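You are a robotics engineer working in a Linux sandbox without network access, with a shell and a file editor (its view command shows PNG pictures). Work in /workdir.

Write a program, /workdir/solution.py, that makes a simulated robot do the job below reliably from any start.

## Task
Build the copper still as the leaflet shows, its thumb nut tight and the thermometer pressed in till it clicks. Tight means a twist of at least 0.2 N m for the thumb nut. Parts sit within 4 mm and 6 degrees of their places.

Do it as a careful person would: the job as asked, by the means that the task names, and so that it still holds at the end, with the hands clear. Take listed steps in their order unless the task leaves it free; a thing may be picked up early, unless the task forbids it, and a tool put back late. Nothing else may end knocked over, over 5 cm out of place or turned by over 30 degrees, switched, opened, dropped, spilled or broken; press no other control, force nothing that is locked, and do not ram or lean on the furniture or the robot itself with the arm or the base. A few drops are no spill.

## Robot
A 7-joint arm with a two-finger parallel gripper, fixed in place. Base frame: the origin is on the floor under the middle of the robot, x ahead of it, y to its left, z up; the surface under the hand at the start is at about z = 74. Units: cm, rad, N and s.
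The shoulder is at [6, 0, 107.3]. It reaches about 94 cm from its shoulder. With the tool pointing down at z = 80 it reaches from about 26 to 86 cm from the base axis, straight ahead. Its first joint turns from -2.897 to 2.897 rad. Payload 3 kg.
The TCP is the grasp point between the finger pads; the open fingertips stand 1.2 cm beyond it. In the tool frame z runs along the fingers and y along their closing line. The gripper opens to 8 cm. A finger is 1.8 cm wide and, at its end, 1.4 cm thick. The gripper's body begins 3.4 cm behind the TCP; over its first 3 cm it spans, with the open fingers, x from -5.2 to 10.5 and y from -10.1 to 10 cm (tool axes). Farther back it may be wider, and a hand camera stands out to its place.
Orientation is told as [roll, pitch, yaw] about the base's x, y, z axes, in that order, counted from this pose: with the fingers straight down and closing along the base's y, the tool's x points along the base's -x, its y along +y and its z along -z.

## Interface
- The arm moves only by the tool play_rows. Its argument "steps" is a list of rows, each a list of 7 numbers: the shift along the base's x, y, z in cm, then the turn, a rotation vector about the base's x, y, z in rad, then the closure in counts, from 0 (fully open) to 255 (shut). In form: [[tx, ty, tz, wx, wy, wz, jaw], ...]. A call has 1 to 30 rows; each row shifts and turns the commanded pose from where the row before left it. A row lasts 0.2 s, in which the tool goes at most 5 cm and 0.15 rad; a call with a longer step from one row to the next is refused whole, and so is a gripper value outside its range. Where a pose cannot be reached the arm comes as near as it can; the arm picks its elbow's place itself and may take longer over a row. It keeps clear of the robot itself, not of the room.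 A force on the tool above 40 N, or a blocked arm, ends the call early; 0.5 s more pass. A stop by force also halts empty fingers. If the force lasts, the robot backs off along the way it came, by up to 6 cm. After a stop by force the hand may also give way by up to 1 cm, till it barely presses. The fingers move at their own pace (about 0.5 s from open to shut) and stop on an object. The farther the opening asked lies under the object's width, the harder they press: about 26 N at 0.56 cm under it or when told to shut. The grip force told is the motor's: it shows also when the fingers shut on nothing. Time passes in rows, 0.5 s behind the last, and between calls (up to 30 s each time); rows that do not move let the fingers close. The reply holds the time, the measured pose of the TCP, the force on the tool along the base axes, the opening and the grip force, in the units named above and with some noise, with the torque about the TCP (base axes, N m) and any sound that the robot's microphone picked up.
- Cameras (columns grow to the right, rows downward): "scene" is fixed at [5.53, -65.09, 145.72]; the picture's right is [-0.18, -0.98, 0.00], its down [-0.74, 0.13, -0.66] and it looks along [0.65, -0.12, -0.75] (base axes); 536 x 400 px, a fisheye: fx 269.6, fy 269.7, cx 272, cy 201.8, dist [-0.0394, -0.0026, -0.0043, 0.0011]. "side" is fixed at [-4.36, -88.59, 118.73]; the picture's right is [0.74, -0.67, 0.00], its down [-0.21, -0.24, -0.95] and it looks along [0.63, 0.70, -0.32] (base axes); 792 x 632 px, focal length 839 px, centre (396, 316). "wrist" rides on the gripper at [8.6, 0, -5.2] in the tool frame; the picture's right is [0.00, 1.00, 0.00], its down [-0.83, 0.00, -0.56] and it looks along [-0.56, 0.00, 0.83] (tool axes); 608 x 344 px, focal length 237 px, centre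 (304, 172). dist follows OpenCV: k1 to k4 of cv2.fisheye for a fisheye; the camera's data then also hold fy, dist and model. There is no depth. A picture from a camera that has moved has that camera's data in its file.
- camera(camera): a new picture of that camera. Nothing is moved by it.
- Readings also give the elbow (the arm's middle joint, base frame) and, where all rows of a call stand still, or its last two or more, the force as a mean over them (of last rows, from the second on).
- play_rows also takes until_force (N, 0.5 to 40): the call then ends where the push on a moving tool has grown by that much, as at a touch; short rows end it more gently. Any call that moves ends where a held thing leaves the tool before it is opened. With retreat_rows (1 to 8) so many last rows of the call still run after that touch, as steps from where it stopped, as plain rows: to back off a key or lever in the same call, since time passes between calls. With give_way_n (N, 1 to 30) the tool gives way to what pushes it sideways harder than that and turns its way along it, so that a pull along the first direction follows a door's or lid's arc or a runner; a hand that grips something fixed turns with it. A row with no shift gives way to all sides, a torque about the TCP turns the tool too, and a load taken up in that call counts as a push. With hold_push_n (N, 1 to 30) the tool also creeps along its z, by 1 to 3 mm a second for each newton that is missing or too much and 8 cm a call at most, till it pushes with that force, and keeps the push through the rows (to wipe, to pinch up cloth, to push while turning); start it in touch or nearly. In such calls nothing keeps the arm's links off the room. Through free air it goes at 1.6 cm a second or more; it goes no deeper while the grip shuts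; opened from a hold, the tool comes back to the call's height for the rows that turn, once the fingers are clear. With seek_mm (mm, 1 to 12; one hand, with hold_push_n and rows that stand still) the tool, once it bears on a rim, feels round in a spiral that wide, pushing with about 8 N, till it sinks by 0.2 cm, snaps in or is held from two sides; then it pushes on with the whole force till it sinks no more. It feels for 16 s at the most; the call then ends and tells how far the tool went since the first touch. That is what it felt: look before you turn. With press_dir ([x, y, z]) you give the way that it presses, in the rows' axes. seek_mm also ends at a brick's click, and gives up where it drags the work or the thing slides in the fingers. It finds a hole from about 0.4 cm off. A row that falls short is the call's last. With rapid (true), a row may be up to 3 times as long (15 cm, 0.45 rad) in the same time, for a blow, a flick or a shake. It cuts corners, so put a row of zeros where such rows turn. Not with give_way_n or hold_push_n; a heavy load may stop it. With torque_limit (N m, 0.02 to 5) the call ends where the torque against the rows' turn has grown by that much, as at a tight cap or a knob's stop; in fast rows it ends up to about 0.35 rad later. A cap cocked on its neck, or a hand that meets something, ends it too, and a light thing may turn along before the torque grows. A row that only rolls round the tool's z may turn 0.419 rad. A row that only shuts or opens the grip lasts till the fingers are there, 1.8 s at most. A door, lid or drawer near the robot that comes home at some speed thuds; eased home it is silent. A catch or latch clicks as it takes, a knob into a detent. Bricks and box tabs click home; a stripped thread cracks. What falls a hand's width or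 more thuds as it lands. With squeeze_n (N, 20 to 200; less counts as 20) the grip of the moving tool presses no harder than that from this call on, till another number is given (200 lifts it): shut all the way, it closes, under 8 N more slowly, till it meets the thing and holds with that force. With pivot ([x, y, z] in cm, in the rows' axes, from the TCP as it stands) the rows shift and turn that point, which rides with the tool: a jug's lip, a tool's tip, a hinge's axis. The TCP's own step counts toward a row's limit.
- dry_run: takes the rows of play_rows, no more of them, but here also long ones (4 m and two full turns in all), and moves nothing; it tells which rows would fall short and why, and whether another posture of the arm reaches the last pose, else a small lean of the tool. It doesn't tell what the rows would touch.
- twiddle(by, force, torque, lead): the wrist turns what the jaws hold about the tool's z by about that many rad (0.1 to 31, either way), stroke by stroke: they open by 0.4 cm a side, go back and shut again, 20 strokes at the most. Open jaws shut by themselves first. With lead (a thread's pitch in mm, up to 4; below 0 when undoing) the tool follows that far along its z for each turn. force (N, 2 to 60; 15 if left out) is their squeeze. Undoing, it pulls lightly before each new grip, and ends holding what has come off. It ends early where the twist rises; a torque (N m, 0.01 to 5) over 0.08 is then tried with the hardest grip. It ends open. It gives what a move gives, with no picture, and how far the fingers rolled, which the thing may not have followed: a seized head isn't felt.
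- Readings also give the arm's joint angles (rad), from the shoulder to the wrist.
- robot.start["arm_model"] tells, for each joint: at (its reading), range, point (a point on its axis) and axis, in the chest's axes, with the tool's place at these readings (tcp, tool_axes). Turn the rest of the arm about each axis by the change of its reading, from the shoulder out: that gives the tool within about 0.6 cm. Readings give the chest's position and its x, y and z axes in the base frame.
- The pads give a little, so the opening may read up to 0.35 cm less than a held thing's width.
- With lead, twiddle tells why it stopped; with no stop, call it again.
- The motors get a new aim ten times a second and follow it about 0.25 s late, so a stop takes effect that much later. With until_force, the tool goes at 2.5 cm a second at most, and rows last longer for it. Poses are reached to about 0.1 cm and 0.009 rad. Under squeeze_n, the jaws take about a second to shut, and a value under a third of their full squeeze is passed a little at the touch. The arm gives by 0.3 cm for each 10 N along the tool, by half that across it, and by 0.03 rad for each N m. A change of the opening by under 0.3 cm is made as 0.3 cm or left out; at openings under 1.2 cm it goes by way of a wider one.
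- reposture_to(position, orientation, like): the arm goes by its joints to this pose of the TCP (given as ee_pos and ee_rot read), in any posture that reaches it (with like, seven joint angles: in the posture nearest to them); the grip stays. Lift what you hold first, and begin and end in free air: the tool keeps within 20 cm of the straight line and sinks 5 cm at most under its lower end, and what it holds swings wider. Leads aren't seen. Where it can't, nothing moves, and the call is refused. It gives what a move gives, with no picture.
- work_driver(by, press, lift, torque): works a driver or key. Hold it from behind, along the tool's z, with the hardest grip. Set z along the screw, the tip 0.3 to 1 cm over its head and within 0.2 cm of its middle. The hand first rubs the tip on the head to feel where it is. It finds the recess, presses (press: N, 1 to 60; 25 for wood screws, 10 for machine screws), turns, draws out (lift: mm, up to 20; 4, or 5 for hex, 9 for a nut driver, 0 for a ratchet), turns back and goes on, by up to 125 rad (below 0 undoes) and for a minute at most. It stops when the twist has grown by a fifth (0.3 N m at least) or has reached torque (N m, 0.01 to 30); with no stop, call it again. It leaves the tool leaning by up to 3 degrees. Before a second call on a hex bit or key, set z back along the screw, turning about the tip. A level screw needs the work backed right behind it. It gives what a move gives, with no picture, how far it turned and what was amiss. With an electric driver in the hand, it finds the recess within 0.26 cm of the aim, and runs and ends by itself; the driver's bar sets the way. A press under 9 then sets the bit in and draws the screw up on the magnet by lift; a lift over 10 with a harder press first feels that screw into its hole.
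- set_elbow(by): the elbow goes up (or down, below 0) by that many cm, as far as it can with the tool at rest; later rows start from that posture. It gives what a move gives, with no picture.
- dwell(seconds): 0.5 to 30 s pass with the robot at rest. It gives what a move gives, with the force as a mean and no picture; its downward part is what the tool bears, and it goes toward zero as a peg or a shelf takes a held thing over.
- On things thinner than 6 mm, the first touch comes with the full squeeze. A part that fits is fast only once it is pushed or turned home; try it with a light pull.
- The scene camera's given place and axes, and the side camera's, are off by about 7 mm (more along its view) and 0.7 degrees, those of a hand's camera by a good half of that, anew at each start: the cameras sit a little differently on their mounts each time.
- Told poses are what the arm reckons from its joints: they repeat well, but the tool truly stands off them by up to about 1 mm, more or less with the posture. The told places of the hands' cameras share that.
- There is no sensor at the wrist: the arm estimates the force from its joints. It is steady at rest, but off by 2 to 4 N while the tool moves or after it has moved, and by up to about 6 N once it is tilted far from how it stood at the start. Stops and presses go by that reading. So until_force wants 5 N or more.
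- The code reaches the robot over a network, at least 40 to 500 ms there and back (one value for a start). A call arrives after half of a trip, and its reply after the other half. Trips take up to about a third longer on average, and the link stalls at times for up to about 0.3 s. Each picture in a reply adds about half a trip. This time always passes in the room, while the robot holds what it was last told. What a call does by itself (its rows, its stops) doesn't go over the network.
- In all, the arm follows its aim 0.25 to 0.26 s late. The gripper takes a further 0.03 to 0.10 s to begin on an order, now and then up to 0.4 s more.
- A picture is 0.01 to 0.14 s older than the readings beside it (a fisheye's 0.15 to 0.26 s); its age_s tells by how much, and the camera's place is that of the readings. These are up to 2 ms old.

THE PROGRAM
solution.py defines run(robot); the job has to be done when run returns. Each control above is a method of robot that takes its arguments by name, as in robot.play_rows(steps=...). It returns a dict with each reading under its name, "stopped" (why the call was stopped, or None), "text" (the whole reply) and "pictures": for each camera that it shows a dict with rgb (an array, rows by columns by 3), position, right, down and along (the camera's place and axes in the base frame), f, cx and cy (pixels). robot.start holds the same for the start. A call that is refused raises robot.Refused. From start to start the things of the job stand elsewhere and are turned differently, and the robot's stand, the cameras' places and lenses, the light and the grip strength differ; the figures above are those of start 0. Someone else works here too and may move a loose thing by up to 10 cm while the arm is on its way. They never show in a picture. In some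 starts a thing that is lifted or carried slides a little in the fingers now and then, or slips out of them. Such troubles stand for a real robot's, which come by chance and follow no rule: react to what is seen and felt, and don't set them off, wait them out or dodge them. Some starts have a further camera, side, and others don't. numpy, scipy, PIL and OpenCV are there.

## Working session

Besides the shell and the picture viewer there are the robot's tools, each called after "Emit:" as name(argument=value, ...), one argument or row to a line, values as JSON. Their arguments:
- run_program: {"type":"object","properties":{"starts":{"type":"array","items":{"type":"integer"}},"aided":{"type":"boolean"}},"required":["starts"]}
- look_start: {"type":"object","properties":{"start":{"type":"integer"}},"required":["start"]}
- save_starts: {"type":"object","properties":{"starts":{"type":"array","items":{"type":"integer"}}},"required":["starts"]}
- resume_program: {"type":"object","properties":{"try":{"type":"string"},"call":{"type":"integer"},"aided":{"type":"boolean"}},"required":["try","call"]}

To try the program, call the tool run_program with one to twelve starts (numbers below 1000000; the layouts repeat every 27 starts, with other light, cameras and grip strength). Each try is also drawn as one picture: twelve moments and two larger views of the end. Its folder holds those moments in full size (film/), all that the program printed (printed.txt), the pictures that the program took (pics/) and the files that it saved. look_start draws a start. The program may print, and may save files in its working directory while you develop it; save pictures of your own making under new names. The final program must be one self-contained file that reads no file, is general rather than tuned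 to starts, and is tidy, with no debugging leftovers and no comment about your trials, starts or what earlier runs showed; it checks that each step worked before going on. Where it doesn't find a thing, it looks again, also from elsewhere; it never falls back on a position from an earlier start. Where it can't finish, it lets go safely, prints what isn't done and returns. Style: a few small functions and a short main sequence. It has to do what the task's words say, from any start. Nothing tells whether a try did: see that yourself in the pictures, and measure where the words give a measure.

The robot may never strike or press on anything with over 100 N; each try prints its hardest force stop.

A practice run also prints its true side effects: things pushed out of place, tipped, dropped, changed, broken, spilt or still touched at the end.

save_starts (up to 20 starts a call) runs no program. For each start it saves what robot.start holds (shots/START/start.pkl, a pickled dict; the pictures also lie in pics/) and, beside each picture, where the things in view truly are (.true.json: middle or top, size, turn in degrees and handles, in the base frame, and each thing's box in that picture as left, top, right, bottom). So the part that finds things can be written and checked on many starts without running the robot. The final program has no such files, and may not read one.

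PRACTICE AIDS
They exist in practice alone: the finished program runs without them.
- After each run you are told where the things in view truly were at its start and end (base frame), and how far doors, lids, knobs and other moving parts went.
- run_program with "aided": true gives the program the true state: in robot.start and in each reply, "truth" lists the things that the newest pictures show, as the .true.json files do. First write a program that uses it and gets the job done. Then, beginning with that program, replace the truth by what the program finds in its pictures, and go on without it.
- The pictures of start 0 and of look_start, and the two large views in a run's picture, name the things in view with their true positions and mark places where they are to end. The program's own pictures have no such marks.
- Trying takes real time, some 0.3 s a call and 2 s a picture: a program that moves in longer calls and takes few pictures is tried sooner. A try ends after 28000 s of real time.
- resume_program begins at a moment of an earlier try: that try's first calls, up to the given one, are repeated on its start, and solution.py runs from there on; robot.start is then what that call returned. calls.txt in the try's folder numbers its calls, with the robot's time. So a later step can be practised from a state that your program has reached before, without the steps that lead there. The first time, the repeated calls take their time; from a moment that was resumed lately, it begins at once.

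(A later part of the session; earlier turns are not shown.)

```bash
cd /workdir && wc -l src/*.py && cat src/a_geom.py src/b_kit.py
```

```text
  267 src/a_geom.py
  103 src/b_kit.py
  302 src/c_view.py
  347 src/d_plan.py
   60 src/e_arm.py
  211 src/f_bench.py
  266 src/g_job.py
 1556 total
"""Builds the copper still as its leaflet shows. Lengths are in cm, angles in rad, forces in N."""
from collections import Counter
from dataclasses import dataclass
from functools import cache, cached_property
from itertools import product
from operator import itemgetter

import cv2
import numpy as np
from scipy import ndimage
from scipy.linalg import block_diag
from scipy.sparse import coo_matrix, csgraph
from scipy.spatial import ConvexHull, Delaunay, cKDTree
from scipy.spatial.transform import Rotation

UP = np.array([0.0, 0.0, 1.0])


# ------------------------------------------------------------------ geometry

def unit(v):
    v = np.asarray(v, float)
    return v / (np.linalg.norm(v, axis=-1, keepdims=True) + 1e-12)


def rot(vector):
    return cv2.Rodrigues(np.asarray(vector, float))[0]


def rotvec(matrix):
    return Rotation.from_matrix(matrix).as_rotvec()


def pose(position=(0, 0, 0), turn=(0, 0, 0)):
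    """A 4 x 4 pose from a position and a rotation (vector or matrix)."""
    result = np.eye(4)
    result[:3, :3] = turn if np.ndim(turn) == 2 else rot(turn)
    result[:3, 3] = position
    return result


def poses(positions, turns):
    """An array of poses from arrays of positions and rotation vectors."""
    result = np.tile(np.eye(4), (len(turns), 1, 1))
    result[:, :3, :3], result[:, :3, 3] = Rotation.from_rotvec(turns).as_matrix(), positions
    return result


def inverse(frame):
    return pose(-frame[:3, :3].T @ frame[:3, 3], frame[:3, :3].T)


def carry(frame, points):
    return np.asarray(points, float) @ frame[:3, :3].T + frame[:3, 3]


def carry_all(frames, points):
    frames = np.float32(frames)
    return np.float32(points) @ frames[:, :3, :3].transpose(0, 2, 1) + frames[:, None, :3, 3]


def shifted(frame, by):
    return pose(frame[:3, 3] + by, frame[:3, :3])


def turned(frame, vector, about=None):
    """The pose turned by a rotation vector (base axes) about a point, by default its origin."""
    about = frame[:3, 3] if about is None else np.asarray(about)
    return pose(about, vector) @ shifted(frame, -about)


def apart(a, b, lever=10):
    """How far two poses are apart, a turn counting as on a lever."""
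    return np.linalg.norm(a[:3, 3] - b[:3, 3]) + lever * np.linalg.norm(rotvec(a[:3, :3] @ b[:3, :3].T))


def yaw_of(frame):
    return np.arctan2(frame[..., 1, 0], frame[..., 0, 0])


def tilt_of(frame):
    return np.arccos(np.clip(frame[..., 2, 2], -1, 1))


def heading(angle):
    return np.stack([np.cos(angle), np.sin(angle), np.zeros_like(angle)], -1)


def wrapped(angle):
    return (angle + np.pi) % (2 * np.pi) - np.pi


def grid(*axes):
    return np.stack(np.meshgrid(*axes, indexing="ij"), -1).reshape(-1, len(axes))


def in_blocks(function, array, size):
    """Applies a function to a long array piece by piece, to spare memory."""
    return np.concatenate([function(block) for block in np.array_split(array, len(array) // size + 1)])


def thinned(points, spacing):
    return points[np.unique(np.rint(points / spacing), axis=0, return_index=True)[1]]


def along(a, b, spacing):
    """Evenly spread points between a and b, without the ends."""
    a, b = np.asarray(a, float), np.asarray(b, float)
    count = max(1, int(round(np.linalg.norm(b - a) / spacing)))
    return a + (np.arange(count)[:, None] + 0.5) / count * (b - a)


# ------------------------------------------------------------------ solids
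# Each solid tells its signed distance from points, and its edges (points, tangents) for an eye.

class Lathe:
    """A closed (radius, height) outline, anticlockwise, turned about an upright axis.
    A third number marks a corner that shows as a circle."""
    CELL = 0.04

    def __init__(self, outline, at=(0, 0)):
        self.at = np.array([*at, 0.0])
        self.marked = [len(corner) > 2 for corner in outline]
        self.outline = np.array([corner[:2] for corner in outline], float)
        radius, (low, high) = self.outline[:, 0].max(), np.sort(self.outline[:, 1])[[0, -1]]
        self.bounds = self.at + [[-radius, -radius, low], [radius, radius, high]]
        self.origin = np.array([0, low - 1])
        filled = np.zeros((int((high - low + 2) / self.CELL), int((radius + 1) / self.CELL)), np.uint8)
        cv2.fillPoly(filled, [np.int32(np.round((self.outline - self.origin) / self.CELL * 16))], 1, shift=4)
        inside, outside = (ndimage.distance_transform_edt(cells) for cells in (filled, 1 - filled))
        self.field = (outside - inside + filled) * self.CELL

    def distance(self, points):
        points = points - self.at
        cell = np.stack([points[..., 2] - self.origin[1], np.hypot(points[..., 0], points[..., 1])], -1) / self.CELL
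        index = np.clip(np.rint(cell), 0, np.array(self.field.shape) - 1).astype(int)
        near, beyond = self.field[index[..., 0], index[..., 1]], np.abs(cell - index) * self.CELL
        return near + np.where(near > 0.5, np.hypot(beyond[..., 0], beyond[..., 1]), 0)

    def edges(self, eye, spacing):
        eye = eye - self.at
        reach, bearing = np.hypot(eye[0], eye[1]) + 1e-6, np.arctan2(eye[1], eye[0])
        corners = self.outline
        steps = np.roll(corners, -1, 0) - corners
        normals = unit(steps[:, ::-1] * [1, -1])
        level = normals[:, 0] * corners[:, 0] + normals[:, 1] * (corners[:, 1] - eye[2])
        for i, (radius, height) in enumerate(corners):
            if radius > 0:
                angles = along([0], [2 * np.pi], min(0.4, spacing / radius))[:, 0]
                facing = [normals[k, 0] * reach * np.cos(angles) > level[k] for k in (i - 1, i)]
                angles = bearing + angles[self.marked[i] | (facing[0] != facing[1])]
                yield self.at + radius * heading(angles) + height * UP, heading(angles + np.pi / 2)
            if abs(level[i]) < normals[i, 0] * reach:
                for sign in (-1, 1):
                    plane = np.stack([heading(bearing + sign * np.arccos(level[i] / normals[i, 0] / reach)), UP])
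                    points = along(corners[i], corners[i] + steps[i], spacing) @ plane
                    yield self.at + points, np.tile(unit(steps[i]) @ plane, (len(points), 1))


class Block:
    """A box between two corners; its lowest edges are left out where they lie in shadow."""

    def __init__(self, low, high, foot=False):
        self.foot, self.bounds = foot, np.array([low, high], float)

    def distance(self, points):
        beyond = np.maximum(self.bounds[0] - points, points - self.bounds[1])
        return np.linalg.norm(np.maximum(beyond, 0), axis=-1) + np.minimum(beyond.max(-1), 0)

    def edges(self, eye, spacing):
        for axis, corner in product(range(3), product((0, 1), repeat=3)):
            if corner[axis] == 0 and (axis == 2 or corner[2] or self.foot):
                start = self.bounds[corner, range(3)]
                step = np.eye(3)[axis] * (self.bounds[1] - self.bounds[0])
                points = along(start, start + step, spacing)
                yield points, np.tile(unit(step), (len(points), 1))


class Pipe:
    """A round tube along a path."""

    def __init__(self, radius, path):
        self.radius, self.path = radius, np.array(path, float)
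        self.bounds = np.array([self.path.min(0) - radius, self.path.max(0) + radius])

    def distance(self, points):
        gaps = []
        for a, b in zip(self.path, self.path[1:]):
            share = np.clip((points - a) @ (b - a) / np.sum((b - a) ** 2), 0, 1)
            gaps.append(np.linalg.norm(points - a - share[..., None] * (b - a), axis=-1))
        return np.min(gaps, 0) - self.radius

    def edges(self, eye, spacing):
        for a, b in zip(self.path, self.path[1:]):
            points = along(a, b, spacing)
            side = self.radius * unit(np.cross(b - a, eye - a))
            yield np.vstack([points + side, points - side]), np.tile(unit(b - a), (2 * len(points), 1))


class Shape:
    """A rigid thing made of solids, the most telling one first, with the rims (x, y, z, radius) of its holes.
    Only the first hole is wide enough to count as room."""

    def __init__(self, *solids, rims=(), spacing=0.25):
        self.solids, self.rims, self.spacing = solids, rims, spacing
        corners = np.vstack([solid.bounds for solid in solids])
        self.bounds = np.array([corners.min(0), corners.max(0)])
        self.middle = self.bounds.mean(0)
        self.radius = np.linalg.norm(self.bounds[1] - self.middle)
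        self.aspects = {}

    @cached_property
    def cloud(self):
        """Points spread over the surface."""
        step = 2.2 * self.spacing
        points = grid(*(np.arange(low - step / 2, high + step, step) for low, high in self.bounds.T))
        points = points[np.abs(self.distance(points) - 0.3 * step) < 0.6 * step]
        slope = unit(np.stack([self.distance(points + e) - self.distance(points - e) for e in 0.1 * np.eye(3)], 1))
        return np.float32(np.clip(points - slope * self.distance(points)[:, None], *self.bounds))

    @cached_property
    def probes(self):
        """A dozen points far apart on the first solid, at which colours are sampled."""
        points = self.cloud[self.solids[0].distance(self.cloud) < 0.1]
        chosen = [points[0]]
        for _ in range(12):
            chosen.append(points[np.linalg.norm(points[:, None] - chosen, axis=-1).min(1).argmax()])
        return np.array(chosen[1:])

    def distance(self, points):
        distance = np.min([solid.distance(points) for solid in self.solids], 0)
        for x, y, _, radius in self.rims[:1]:
            distance = np.maximum(distance, radius - np.hypot(points[..., 0] - x, points[..., 1] - y))
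        return distance

    def hides(self, points, eye, depth=-0.02):
        """Whether the way from each point to the eye leads through this shape."""
        rays = unit(eye - points)
        nearest = np.sum((self.middle - points) * rays, 1)
        close = np.linalg.norm(points + rays * nearest[:, None] - self.middle, axis=1) < self.radius
        active, gone = np.flatnonzero(close), np.maximum(nearest - self.radius, 0.08)
        end = np.minimum(nearest + self.radius, np.linalg.norm(eye - points, axis=1))
        hidden = np.zeros(len(points), bool)
        while len(active):
            gap = self.distance(points[active] + rays[active] * gone[active, None])
            hidden[active] = gap < depth
            gone[active] += np.maximum(0.7 * (gap - depth), 0.1)
            active = active[~hidden[active] & (gone[active] < end[active])]
        return hidden

    def edges(self, eye):
        """Points and tangents of the edges that show from the eye, all in the shape's own axes."""
        found = [edge for solid in self.solids for edge in solid.edges(eye, self.spacing)]
        for *centre, radius in self.rims:
            angles = along([0], [2 * np.pi], min(0.4, self.spacing / radius))[:, 0]
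            found.append((centre + radius * heading(angles), heading(angles + np.pi / 2)))
        points, tangents = (np.vstack(column) for column in zip(*found))
        shown = ~self.hides(points, eye)
        return points[shown], tangents[shown]

    def aspect(self, way):
        """A thinned set of edges as seen from afar along a direction given in whole numbers."""
        if way not in self.aspects:
            points, tangents = self.edges(self.middle + 30 * unit(way))
            chosen = np.linspace(0, len(points) - 1, int(30 + 4 * self.radius)).astype(int)
            self.aspects[way] = np.float32([points[chosen], points[chosen] + 0.1 * tangents[chosen]])
        return self.aspects[way]


# ------------------------------------------------------------------ the kit

TABLE = 74.0
WALLS = (63.5, 45.0)    # room to the left of and behind the middle of the still's base


@dataclass
class Part:
    """A part's shape (origin under its foot) and its seat in the axes of what it sits on."""
    shape: Shape
    colours: str
    on: str = None
    seat: tuple = (0, 0, 0)
    depth: float = 0.0      # how far it goes down into or over its seat
    grips: tuple = ()       # x, y, z, width, turn of the jaws about z, and a cost
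    round: bool = True
    proud: float = 0.35     # how high over its seat it may stop when it is set in


def spigot(x):
    return Lathe([(0, 0), (.4, 0), (.6, .4), (.6, 1.1), (1.03, 1.1), (1.03, 1.65), (0, 1.65)], (x, 0))


KIT = {
    "base": Part(Shape(
        Block([-14, -7.5, 0], [14, 7.5, 1.72]), Block([5.93, 2.67, 1.7], [8.07, 6.74, 11.22]),
        Lathe([(2.13, 1.72), (3.64, 1.72), (3.64, 2.22, 1), (2.13, 2.22, 1)], (-7, -1.2)),
        Lathe([(1.7, 1.72), (2.29, 1.72), (2.29, 2.77, 1), (1.7, 2.77, 1)], (7, -1.2)),
        Lathe([(0, 11.2), (.29, 11.2), (.29, 13.12), (0, 13.12)], (7, 3.8)),
        Lathe([(0, 11.2), (.23, 11.2), (.23, 12.32), (0, 12.32)], (7, 6)), spacing=0.3), "dark", round=False),
    "board": Part(Shape(
        Block([-10.5, -7.5, 0], [10.5, 7.5, .8]), Block([-10, -6.75, .8], [0, -.75, 3.4]),
        Block([-9.4, 2.8, .8], [9.4, 6.35, 2.75]), Block([3.4, -6.85, .8], [9.6, -6.1, 2]),
        Block([3.4, 1.2, .8], [9.6, 1.9, 2]),
        rims=[(-7.2, -3.75, 3.4, 1.68), (-7, 4.55, 2.75, .6), (7, 4.55, 2.75, .6)], spacing=0.3), "wood", round=False),
    "leaflet": Part(Shape(
        Block([10.6, 2.4, 0], [19.7, 7.3, .02]), Block([-21, .35, -.3], [21, 30.8, 0]), spacing=0.6),
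        "dark", round=False),
    "burner": Part(Shape(Lathe([
        (0, 0), (1.8, 0), (1.96, .15), (1.96, 2.1), (1.8, 2.33), (.83, 2.62), (.83, 2.87, 1), (.39, 2.9), (.39, 3.35),
        (.28, 3.35), (.28, 3.72), (0, 3.72)])),
        "brass", "base", (-7, -1.2, 1.8), 0.5, [(0, 0, 2.05, 3.95, 0, 0)]),
    "stove": Part(Shape(
        Lathe([(3.38, 3.9), (4.24, 3.88), (4.15, 5), (3.4, 4.94)]),
        Lathe([(3.9, 0), (4.18, 0), (4.24, 1.22), (3.77, 1.21)])),
        "dark", "base", (-7, -1.2, 1.8), 3.5, [(0, 3.8, 4.6, .85, 0, 0)]),
    "pot": Part(Shape(Lathe([
        (0, 0), (3.23, 0), (4.39, 1), (4.83, 2), (4.94, 3), (4.72, 4), (3.93, 5), (3.06, 5.8), (2.38, 6.2),
        (2.44, 7.1), (2.81, 7.24), (2.88, 7.5, 1), (2.07, 7.5, 1), (2.05, 1), (0, 1)])),
        "copper", "stove", (0, 0, 4.4), 0.6, [(0, 0, 7.5, 5.7, 0, 0)]),
    "seal": Part(Shape(Lathe([(1.84, 0), (2, 0), (2, .9), (2.83, .9), (2.83, 1.4, 1), (1.79, 1.38, 1)])),
        "pale", "pot", (0, 0, 6.7), 0.8, [(0, 2.3, 1.75, 1.05, 0, 0)], proud=0.45),
    "column": Part(Shape(Lathe([
        (1.4, 0), (1.65, 0), (1.65, 1), (2.56, 1.2), (2.61, 5.5), (2.77, 5.53), (2.78, 5.96), (2.37, 6, 1),
        (2.3, 1.4), (1.4, 1.2)])),
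        "copper", "seal", (0, 0, .2), 1.2, [(0, 0, 5.6, 5.55, 0, 0), (0, 0, 3.5, 5.2, 0, 1)], proud=0.6),
    "basket": Part(Shape(
        Lathe([(0, 2.6), (2.07, 2.6), (2.07, 2.95, 1), (0, 2.9)]),
        Lathe([(0, 0), (2.18, 0), (2.2, 2.8), (.3, 2.8), (.3, 4.85), (.68, 4.85), (.68, 6.2), (0, 6.2)])),
        "purple pale", "column", (0, 0, 1.6), 4.4, [(0, 0, 6, 1.35, 0, 0), (0, 0, 2.4, 4.35, 0, 1)]),
    "head": Part(Shape(Lathe([
        (0, 0), (2.08, 0), (2.22, .9), (2.77, 1.2), (3.5, 2.1), (3.66, 2.9), (3.37, 3.8), (2.42, 4.8), (1.25, 5.6),
        (1.08, 6), (1.09, 7.8, 1), (.73, 7.8, 1), (.65, 6), (0, 6)])),
        "copper", "column", (0, 0, 4.8), 3.0, [(0, 0, 7.2, 2.15, 0, 0)]),
    "bottle": Part(Shape(Lathe([
        (0, 0), (1.33, 0), (1.54, .2), (1.59, 5.16), (1.33, 5.83), (.98, 6.2), (.87, 7.9), (.63, 7.9, 1), (0, 7.6)])),
        "amber", "base", (7, -1.2, 1.8), 1.1, [(0, 0, 7.5, 1.8, 0, 0), (0, 0, 4.2, 3.15, 0, 1)]),
    "bracket": Part(Shape(Block([-2.4, -5.4, 0], [2.4, 5.4, .8], True),
                          rims=[(0, -2.75, .8, 1.65), (0, 2.25, .8, .32), (0, 4.45, .8, .32)]),
        "pale", "base", (7, 1.55, 11.3), 1.8,
        [*((0, y, .85, 4.8, np.pi / 2, abs(y) / 4) for y in (-2.4, 0, 1.4, 2.6, 4)), (0, -4.77, .85, 1.25, 0, 12)], False),
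    "nut": Part(Shape(Lathe([(.3, 0), (.8, 0), (.8, .4), (1.33, .4), (1.33, 1.6, 1), (.3, 1.6, 1)])),
        "brass", "base", (7, 3.8, 12.1), 1.1, [(0, 0, 1.55, 2.65, 0, 0)], proud=0.85),
    "jacket": Part(Shape(Lathe([
        (0, 0), (.35, 0), (.35, 1.4), (1.6, 1.4), (1.6, 2.4), (2.76, 2.29), (2.79, 11.3), (2.92, 11.4),
        (2.92, 11.77), (2.57, 11.8, 1), (2.5, 2.8), (0, 2.8)])),
        "copper", "bracket", (0, -2.75, -1.4), 2.2, [(0, 0, 11.4, 5.85, 0, 0), (0, 0, 8, 5.55, 0, 1)]),
    "coil": Part(Shape(
        Lathe([(0, 0), (2.25, 0), (2.4, .35), (2.18, .5), (2.18, 7.3), (0, 7.3)]),
        Lathe([(2.14, 7.9), (2.41, 7.9), (2.41, 8.4), (2.14, 8.4)]),
        Lathe([(0, 11.15), (1.07, 11.15), (1.1, 13.1), (.85, 13.1), (.65, 12.98, 1), (.6, 11.5), (0, 11.5)])),
        "copper brass", "jacket", (0, 0, 2.7), 9.1, [(0, 0, 12.3, 2.15, 0, 0), (0, 0, 5, 4.4, 0, 1)]),
    "neck": Part(Shape(
        Pipe(.55, [(-7, 0, 2.9), (-4, 0, 4.4), (4.4, 0, 4.4), (6.2, 0, 4.1), (6.9, 0, 3.3), (7, 0, 1.6)]),
        Lathe([(0, 1.65), (.78, 1.65), (.78, 5.4, 1), (.33, 5.4, 1), (.3, 4), (0, 4)], (-7, 0)),
        spigot(-7), spigot(7)),
        "copper brass", "head", (7, 0, 6.5), 1.3,
        [*((x, 0, 4.4, 1.1, 0, x * x / 8) for x in (-3.3, 0, 2.5, 5)), (7, 0, 1.2, 2.06, np.pi / 2, 12),
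         *((-7, 0, 5, 1.56, turn, 6) for turn in (-0.5, 0, 0.5))], False),
    "thermometer": Part(Shape(Lathe([(0, 0), (.25, 0), (.25, 1.8), (1.58, 1.8), (1.57, 3, 1), (0, 3)])),
        "pale", "neck", (-7, 0, 4.2), 1.2, [(0, 0, 2.9, 3.15, 0, 0)], proud=0.85),
}
STEPS = [name for name, part in KIT.items() if part.on]
ON_BOARD = {"bracket": (6.5, -2.4, 2), "thermometer": (-1.6, -4.8, 2.2), "jacket": (-7.2, -3.75, 1.1),
            "neck": (0, 4.55, 1.65)}
SET_DOWN = {"jacket": [89], "thermometer": [53], "bracket": [0], "neck": [0, 94, -94]}    # tilts in degrees
SEAT_PLAY = {"bracket": (0.6, 0.25), "nut": (1.0, 0.15), "thermometer": (1.1, 0.15)}    # height and lean while loose
NUT_TWIST = 0.3
LEAFLET_SLOPE = np.radians(60)
FEELING = [np.zeros(3), *(radius * heading(np.radians(angle)) for radius, angles in (
    (0.2, (0, 180, 90, 270)), (0.35, (45, 225, 135, 315))) for angle in angles)]
```

```bash
cd /workdir && cat src/c_view.py
```

```text
# ------------------------------------------------------------------ pictures

COLOURS = {  # ranges of log(red / green), log(green / blue) and log(brightness), the table counting as white
    "copper": [(.33, 1.5), (.15, .9), (-2.5, 1)], "brass": [(.03, .32), (.45, 1.5), (-1.5, 1)],
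    "wood": [(.1, .3), (.18, .45), (-1.6, .5)], "amber": [(.12, .7), (.05, .45), (-2, -.3)],
    "purple": [(0, .3), (-.8, -.15), (-2, 0)], "dark": [(-.1, .08), (-.15, .05), (-3, -.55)],
    "pale": [(-.06, .08), (-.08, .08), (-.8, 1)]}


@dataclass
class Optics:
    """What all pictures share: the table's colour, and how the camera truly sits against its told pose."""
    white: np.ndarray
    mount: np.ndarray


class View:
    """A picture from the wrist camera."""

    def __init__(self, picture, tool, opening, optics):
        self.tool, self.opening, self.optics = tool, opening, optics
        self.image = cv2.GaussianBlur(np.float32(picture["rgb"]), (0, 0), 0.5)
        axes = Rotation.from_matrix(np.column_stack([picture[key] for key in ("right", "down", "along")]))
        self.told = pose(picture["position"], axes.as_matrix())
        self.focal, self.centre = picture["f"], np.float32([picture["cx"], picture["cy"]]) - 0.5

    @property
    def camera(self):
        return self.told @ pose(self.optics.mount[:3], self.optics.mount[3:])

    def pixels(self, local):
        return self.centre + self.focal * local[..., :2] / np.maximum(local[..., 2:], 0.5)

    def project(self, points):
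        return self.pixels(carry(inverse(self.camera), points))

    @staticmethod
    def lookup(layer, pixels):
        x, y = (np.clip(pixels[..., k] + 0.5, 0, layer.shape[1 - k] - 1).astype(np.int32) for k in (0, 1))
        return layer[y, x]

    @cached_property
    def hand(self):
        boxes = fingers(self.opening + 0.3) + np.float32([[-.15, 0, 0], [.15, .15, .2]])
        return Shape(*(Block(*np.sort(box * [1, side, 1], 0)) for box in boxes for side in (1, -1)))

    @cached_property
    def clear(self):
        """1 where neither the fingers nor the picture's border are in the way."""
        mask = np.pad(np.ones(np.array(self.image.shape[:2]) - 4, np.uint8), 2)
        for block in self.hand.solids:
            corners = self.project(carry(self.tool, grid(*block.bounds.T)))
            cv2.fillConvexPoly(mask, cv2.convexHull(np.int32(corners)), 0)
        return cv2.erode(mask, np.ones((3, 3)))

    @cached_property
    def grain(self):
        """The edges as complex numbers: up to 1 in size, at twice the angle of the edge's normal."""
        level = np.log(self.image + 30)
        slopes = cv2.Sobel(level, -1, 1, 0, scale=1 / 8) + 1j * cv2.Sobel(level, -1, 0, 1, scale=1 / 8)
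        tensor = ndimage.gaussian_filter((slopes ** 2).mean(-1), 1.0)
        return np.complex64(tensor / (np.abs(tensor) + 0.015 ** 2))

    def likeness(self, colours):
        """1 at and next to the pixels that have one of these colours; pale counts only near an edge."""
        red, green, blue = level = np.log((self.image + 8) / (self.optics.white + 8)).transpose(2, 0, 1)
        features, found = np.dstack([red - green, green - blue, level.max(0)]), 0
        for colour in colours.split():
            mask = cv2.inRange(features, *np.transpose(COLOURS[colour])) > 0
            if colour == "pale":
                mask &= ndimage.maximum_filter(np.abs(self.grain), 9) > 0.7
            found = found | mask
        return ndimage.maximum_filter(np.uint8(found), 5) * self.clear

    def covers(self, points, margin):
        """Whether points lie in the field of view, widened by a margin (cm)."""
        local = carry(inverse(self.camera), points)
        return np.all(np.abs(local[..., :2]) < local[..., 2:] * (self.centre - 3) / self.focal + margin, -1)

    def edges(self, name, place, others):
        """Points and tangents, in its own axes, of the part's edges that nothing hides."""
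        shape, eye = KIT[name].shape, self.camera[:3, 3]
        if not self.covers(carry(place, shape.middle), 1.7 * shape.radius):
            return np.zeros((2, 0, 3))
        edges = np.array(shape.edges(carry(inverse(place), eye)))
        points, tangents = carry(place, edges[0]), edges[1] @ place[:3, :3].T
        shown = self.covers(points, 0) & (np.abs(np.sum(unit(points - eye) * tangents, 1)) < 0.95)
        for shape, frame in [(self.hand, self.tool), *((KIT[other].shape, frame) for other, frame in others.items())]:
            back = inverse(frame)
            shown[shown] = ~shape.hides(carry(back, points[shown]), carry(back, eye))
        return edges[:, shown]

    def outline(self, edges, place):
        """The points of a part's edges at this place, with their pixels and their normals in the picture."""
        points, ends = carry(place, [edges[0], edges[0] + 0.01 * edges[1]])
        pixels = self.project(points)
        return points, pixels, unit(self.project(ends) - pixels)[:, ::-1] * [1, -1]

    def match(self, pixels, normals, reach):
        """For each point the offset along its normal to the likeliest edge within reach, and that edge's contrast."""
        offsets = np.arange(-reach - 1, reach + 1.01, 0.25)
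        lines = pixels[:, None] + offsets[:, None] * normals[:, None]
        profiles = np.mean([cv2.remap(self.image, np.float32(lines + k * normals[:, None, ::-1] * [1, -1]), None,
                                      cv2.INTER_CUBIC, borderMode=cv2.BORDER_REPLICATE) for k in (-1, 0, 1)], 0)
        steps = np.linalg.norm(profiles[:, 4:] - profiles[:, :-4], axis=-1)
        before, here, after, offsets = steps[:, :-2], steps[:, 1:-1], steps[:, 2:], offsets[3:-3]
        contrast = (here > before) * (here >= after) * here / (profiles[:, 3:-3].mean(-1) + 30)
        best = np.arange(len(pixels)), np.argmax(np.minimum(contrast, 0.6) * np.exp(-1.4 * (offsets / reach) ** 2), 1)
        finer = 0.125 * (before - after)[best] / np.minimum((before - 2 * here + after)[best], -1e-6)
        return offsets[best[1]] + np.clip(finer, -0.25, 0.25), contrast[best]


# ------------------------------------------------------------------ finding things

LEVEL = np.diag([1, 1, 0, 0, 0, .1])
FREE = np.diag([1, 1, .5, .1, .1, .1])
MOUNT = np.diag([.7, .7, .7, .01, .01, .01])


def fit(name, place, views, others, slack, reaches=(.6, .5, .4, .3, .2, .15), mount_slack=np.zeros((6, 6))):
    """Draws a part's edges onto the pictures' edges, looking for them within each reach (cm) in turn. The columns
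    of slack are the shifts and turns that it may make. With mount slack the camera's seat is fitted too."""
    start, optics = np.float64(place), views[0].optics
    middle, spread = carry(place, KIT[name].shape.middle), block_diag(slack, mount_slack)
    state, mount, drawn = np.zeros(12), optics.mount, None
    for reach in reaches:
        if drawn is None or apart(place, drawn, 4) > 0.4:
            drawn, shown = place, [view.edges(name, place, others) for view in views]
        normal, right = np.eye(12), -state
        for view, edges in zip(views, shown):
            points, pixels, normals = view.outline(edges, place)
            if len(points) < 5:
                continue
            local = carry(inverse(view.camera), points)
            width = max(1.5, reach * view.focal / local[:, 2].mean())
            offsets, contrast = view.match(pixels, normals, width)
            pull = np.c_[normals, -np.sum(normals * local[:, :2], 1) / local[:, 2]] * view.focal / local[:, 2:]
            push = pull @ view.camera[:3, :3].T
            rows = np.c_[push, np.cross(points - middle, push), -pull, -np.cross(local, pull)] @ spread
            weights = np.minimum(contrast / 0.12, 1) ** 2 / (1 + (offsets / (0.35 * width)) ** 2) ** 2
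            weights *= 0.08 / np.maximum(0.5, 0.05 * view.focal / local[:, 2]) ** 2
            normal += rows.T @ (rows * weights[:, None])
            right += rows.T @ (weights * offsets)
        state = state + np.linalg.solve(normal, right)
        change = spread @ state
        place, optics.mount = shifted(turned(start, change[3:6], middle), change[:3]), mount + change[6:]
    return place


def support(name, place, views, others):
    """The share of a part's edges that the pictures bear out, and the length of edge (cm) they could show."""
    shape, votes = KIT[name].shape, [np.zeros(0)]
    for view in views:
        points, pixels, normals = view.outline(view.edges(name, place, others), place)
        if len(points):
            width = max(1.0, 0.1 * view.focal / np.linalg.norm(points.mean(0) - view.camera[:3, 3]))
            offsets, contrast = view.match(pixels, normals, 1.5 * width)
            aligned = (view.lookup(view.grain, pixels) * (normals @ [1, -1j]) ** 2).real
            votes.append((np.abs(offsets) < width) * np.clip(contrast / 0.04, 0, 1) * np.clip(2 * aligned, 0, 1))
    votes = np.concatenate(votes)
    return votes.sum() / (len(votes) + 5), len(votes) * shape.spacing


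def edge_scores(shape, frames, views):
    """A quick measure, for many poses at once, of how well the edges agree."""
    total, count = np.zeros(len(frames)), np.zeros(len(frames))
    for view in views:
        local, grain = np.float32(inverse(view.camera) @ frames), view.grain * view.clear
        middles = local[:, :3, :3] @ np.float32(shape.middle) + local[:, :3, 3]
        ahead = np.flatnonzero(view.covers(carry(view.camera, middles), shape.radius))
        ways = np.rint(-4 * unit((middles[ahead, None] @ local[ahead, :3, :3])[:, 0])).astype(int)
        keys = ways @ [81, 9, 1]
        for key, first in zip(*np.unique(keys, return_index=True)):
            group = ahead[keys == key]
            starts, ends = (view.pixels(carry_all(local[group], points)) for points in shape.aspect(tuple(ways[first])))
            tangents = (ends - starts) @ np.complex64([1, -1j])
            total[group] -= (view.lookup(grain, starts) * tangents / (tangents.conj() + 1e-6)).real.mean(1)
            count[group] += view.lookup(view.clear, starts).mean(1)
    return total / (count + 0.3)


def best_fit(name, frames, views, others, slack=None, tries=4):
    """Fits the most promising of many poses, and gives the best one's support and pose.
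    Unless a slack is given, a pose keeps its height and tilt where changing them gains nothing."""
    shape, best, enough = KIT[name].shape, (0.0, None), 0.1
    scores = in_blocks(lambda block: edge_scores(shape, block, views), frames, 9000)
    order = np.argsort(-scores)[:3000]
    frames, scores = frames[order], scores[order]
    marks = carry_all(frames, shape.middle + np.array([[0, 0, 0], [0, 0, 2], [3, 0, 0]])[:3 - KIT[name].round])
    while tries and scores.max(initial=0) > enough:
        index, score = scores.argmax(), scores.max()
        scores[np.abs(marks - marks[index]).max((1, 2)) < max(0.45, 0.12 * shape.radius)] = 0
        if slack is None and overlaps(name, frames[index], others):
            continue
        tries -= 1
        for freedom in [slack] if slack is not None else [LEVEL, FREE]:
            place = fit(name, frames[index], views, others, freedom)
            strength = support(name, place, views, others)[0] - 0.04 * (freedom is FREE)
            if strength > best[0]:
                best, enough = (strength, place), 0.9 * score if strength > 0.72 else enough
    return best


def nearby(name, place, slack, *ranges):
    """Poses round a place: a grid over the columns of a slack, with a range of multiples for each."""
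    middle = carry(place, KIT[name].shape.middle)
    changes = grid(*ranges) @ slack.T
    return poses(middle + changes[:, :3], changes[:, 3:]) @ shifted(place, -middle)


def span(extent, step):
    return np.arange(-round(extent / step), round(extent / step) + 1) * step


def refine(name, place, views, others, extent=0.8):
    """Support and pose of a part that still rests as it did, near its known place."""
    turns = [0] if KIT[name].round and tilt_of(place) < 0.2 else span(extent, 0.2)
    frames = nearby(name, place, LEVEL, span(extent, 0.2), span(extent, 0.2), [0], [0], [0], turns)
    return best_fit(name, frames, views, others, LEVEL, 2)


def in_hand(name, load, view, others):
    """Support and pose, in the tool's axes, of a held part. A slide down between the pads, or a swing, is believed
    only if it explains the picture clearly better."""
    place, hinge, tcp = view.tool @ load, view.tool[:3, 1], view.tool[:3, 3]
    down = unit(hinge * hinge[2] - UP)
    axes = block_diag(*[np.c_[np.cross(hinge, down), hinge, down]] * 2)
    still = fit(name, place, [view], others, axes * [.02, .02, .02, 0, 0, 0], (.2, .15))
    found = [(support(name, still, [view], others)[0], still)]
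    for turns, slack in (([0], [.02, .02, .1, 0, 0, 0]), (span(0.9, 0.04), [.05, .02, .1, 0, .02, 0])):
        changes = grid(np.arange(0, 1.6, 0.1), turns)
        frames = poses(tcp + changes[:, :1] * down, changes[:, 1:] * hinge) @ shifted(place, -tcp)
        found.append(best_fit(name, frames, [view], others, axes * slack))
    strength, place = found[np.argmax([entry[0] for entry in found] - np.array([0, 0.08, 0.2]))]
    return strength, inverse(view.tool) @ place


def overlaps(name, place, others):
    """Whether a part at this place would stand in another thing."""
    shape = KIT[name].shape
    for other, frame in others.items():
        solid, relative = KIT[other].shape, inverse(frame) @ place
        if solid.distance(carry(relative, shape.middle)) < shape.radius:
            if np.mean(solid.distance(carry(relative, shape.cloud[::2])) < -0.25) > 0.12:
                return True
    return False


@cache
def steady_tilts(name):
    """The tilts about its x at which a part stays on a level surface."""
    cloud, tilts = KIT[name].shape.cloud, np.radians(np.arange(0, 360, 2))
    heights = ((cloud.mean(0) - cloud)[:, 1:] @ [np.sin(tilts), np.cos(tilts)]).max(0)
    steady = heights == ndimage.minimum_filter1d(heights, 7, mode="wrap")
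    return [0, *tilts[steady & (tilts > 0.2) & (tilts < (3.15 if KIT[name].round else 6))]]


def resting(name, tilts, turns=None):
    """The ways a part may rest with these tilts about its x, each turned all round, its middle over the origin."""
    shape, frames = KIT[name].shape, []
    for tilt in tilts:
        lying = pose(turn=(tilt, 0, 0))
        lying[:3, 3] = -np.r_[carry(lying, shape.middle)[:2], carry(lying, shape.cloud)[:, 2].min()]
        lever = shape.radius * (abs(np.sin(tilt)) if KIT[name].round else 1)
        yaws = np.linspace(0, 2 * np.pi, turns or int(6.5 * lever) + 1, endpoint=False)
        frames += [pose(turn=yaw * UP) @ lying for yaw in yaws]
    return np.array(frames)


def ground(points, places):
    """The height of what lies under these points: the table, or the plate of the base or the board."""
    height = np.full(len(points), TABLE)
    for name in {"base", "board"} & set(places):
        low, high = KIT[name].shape.solids[0].bounds
        local = carry(inverse(places[name]), points)[:, :2]
        height[np.all((local > low[:2]) & (local < high[:2]), 1)] += high[2]
    return height


def candidates(name, frames, views, others, centre, reach, cell=0.5):
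    """Those of the resting poses, moved to any spot within reach of a centre, that have the part's colours."""
    part = KIT[name]
    probes = np.rint(carry_all(frames, part.shape.probes) / cell)
    margin, steps = int(np.abs(probes[..., :2]).max()), int(reach / cell)
    axis = cell * np.arange(-steps - margin, steps + margin + 1)
    points = grid(centre[0] + axis, centre[1] + axis, [TABLE])
    points[:, 2] = ground(points, others)
    maps, layers = [view.likeness(part.colours) for view in views], {}
    for level in np.unique(probes[..., 2]):
        pixels = [view.project(points + cell * level * UP) for view in views]
        alike = sum(view.lookup(layer, at) for view, layer, at in zip(views, maps, pixels))
        shown = sum(view.lookup(view.clear, at) for view, at in zip(views, pixels))
        layers[level] = np.float32((alike + 0.05) / (shown + 0.1)).reshape(len(axis), -1)
    spots, found = points.reshape(len(axis), -1, 3)[margin:-margin, margin:-margin], []
    for frame, offsets in zip(frames, probes.astype(int) + [margin, margin, 0]):
        share = np.mean([layers[z][x:x + len(spots), y:y + len(spots)] for x, y, z in offsets], 0)
        block = np.tile(np.float32(frame), (np.sum(share > 0.68), 1, 1))
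        block[:, :3, 3] += spots[share > 0.68]
        found.append(block if len(block) < 1000 else block[np.argsort(edge_scores(part.shape, block, views))[-500:]])
    return np.concatenate(found)
```

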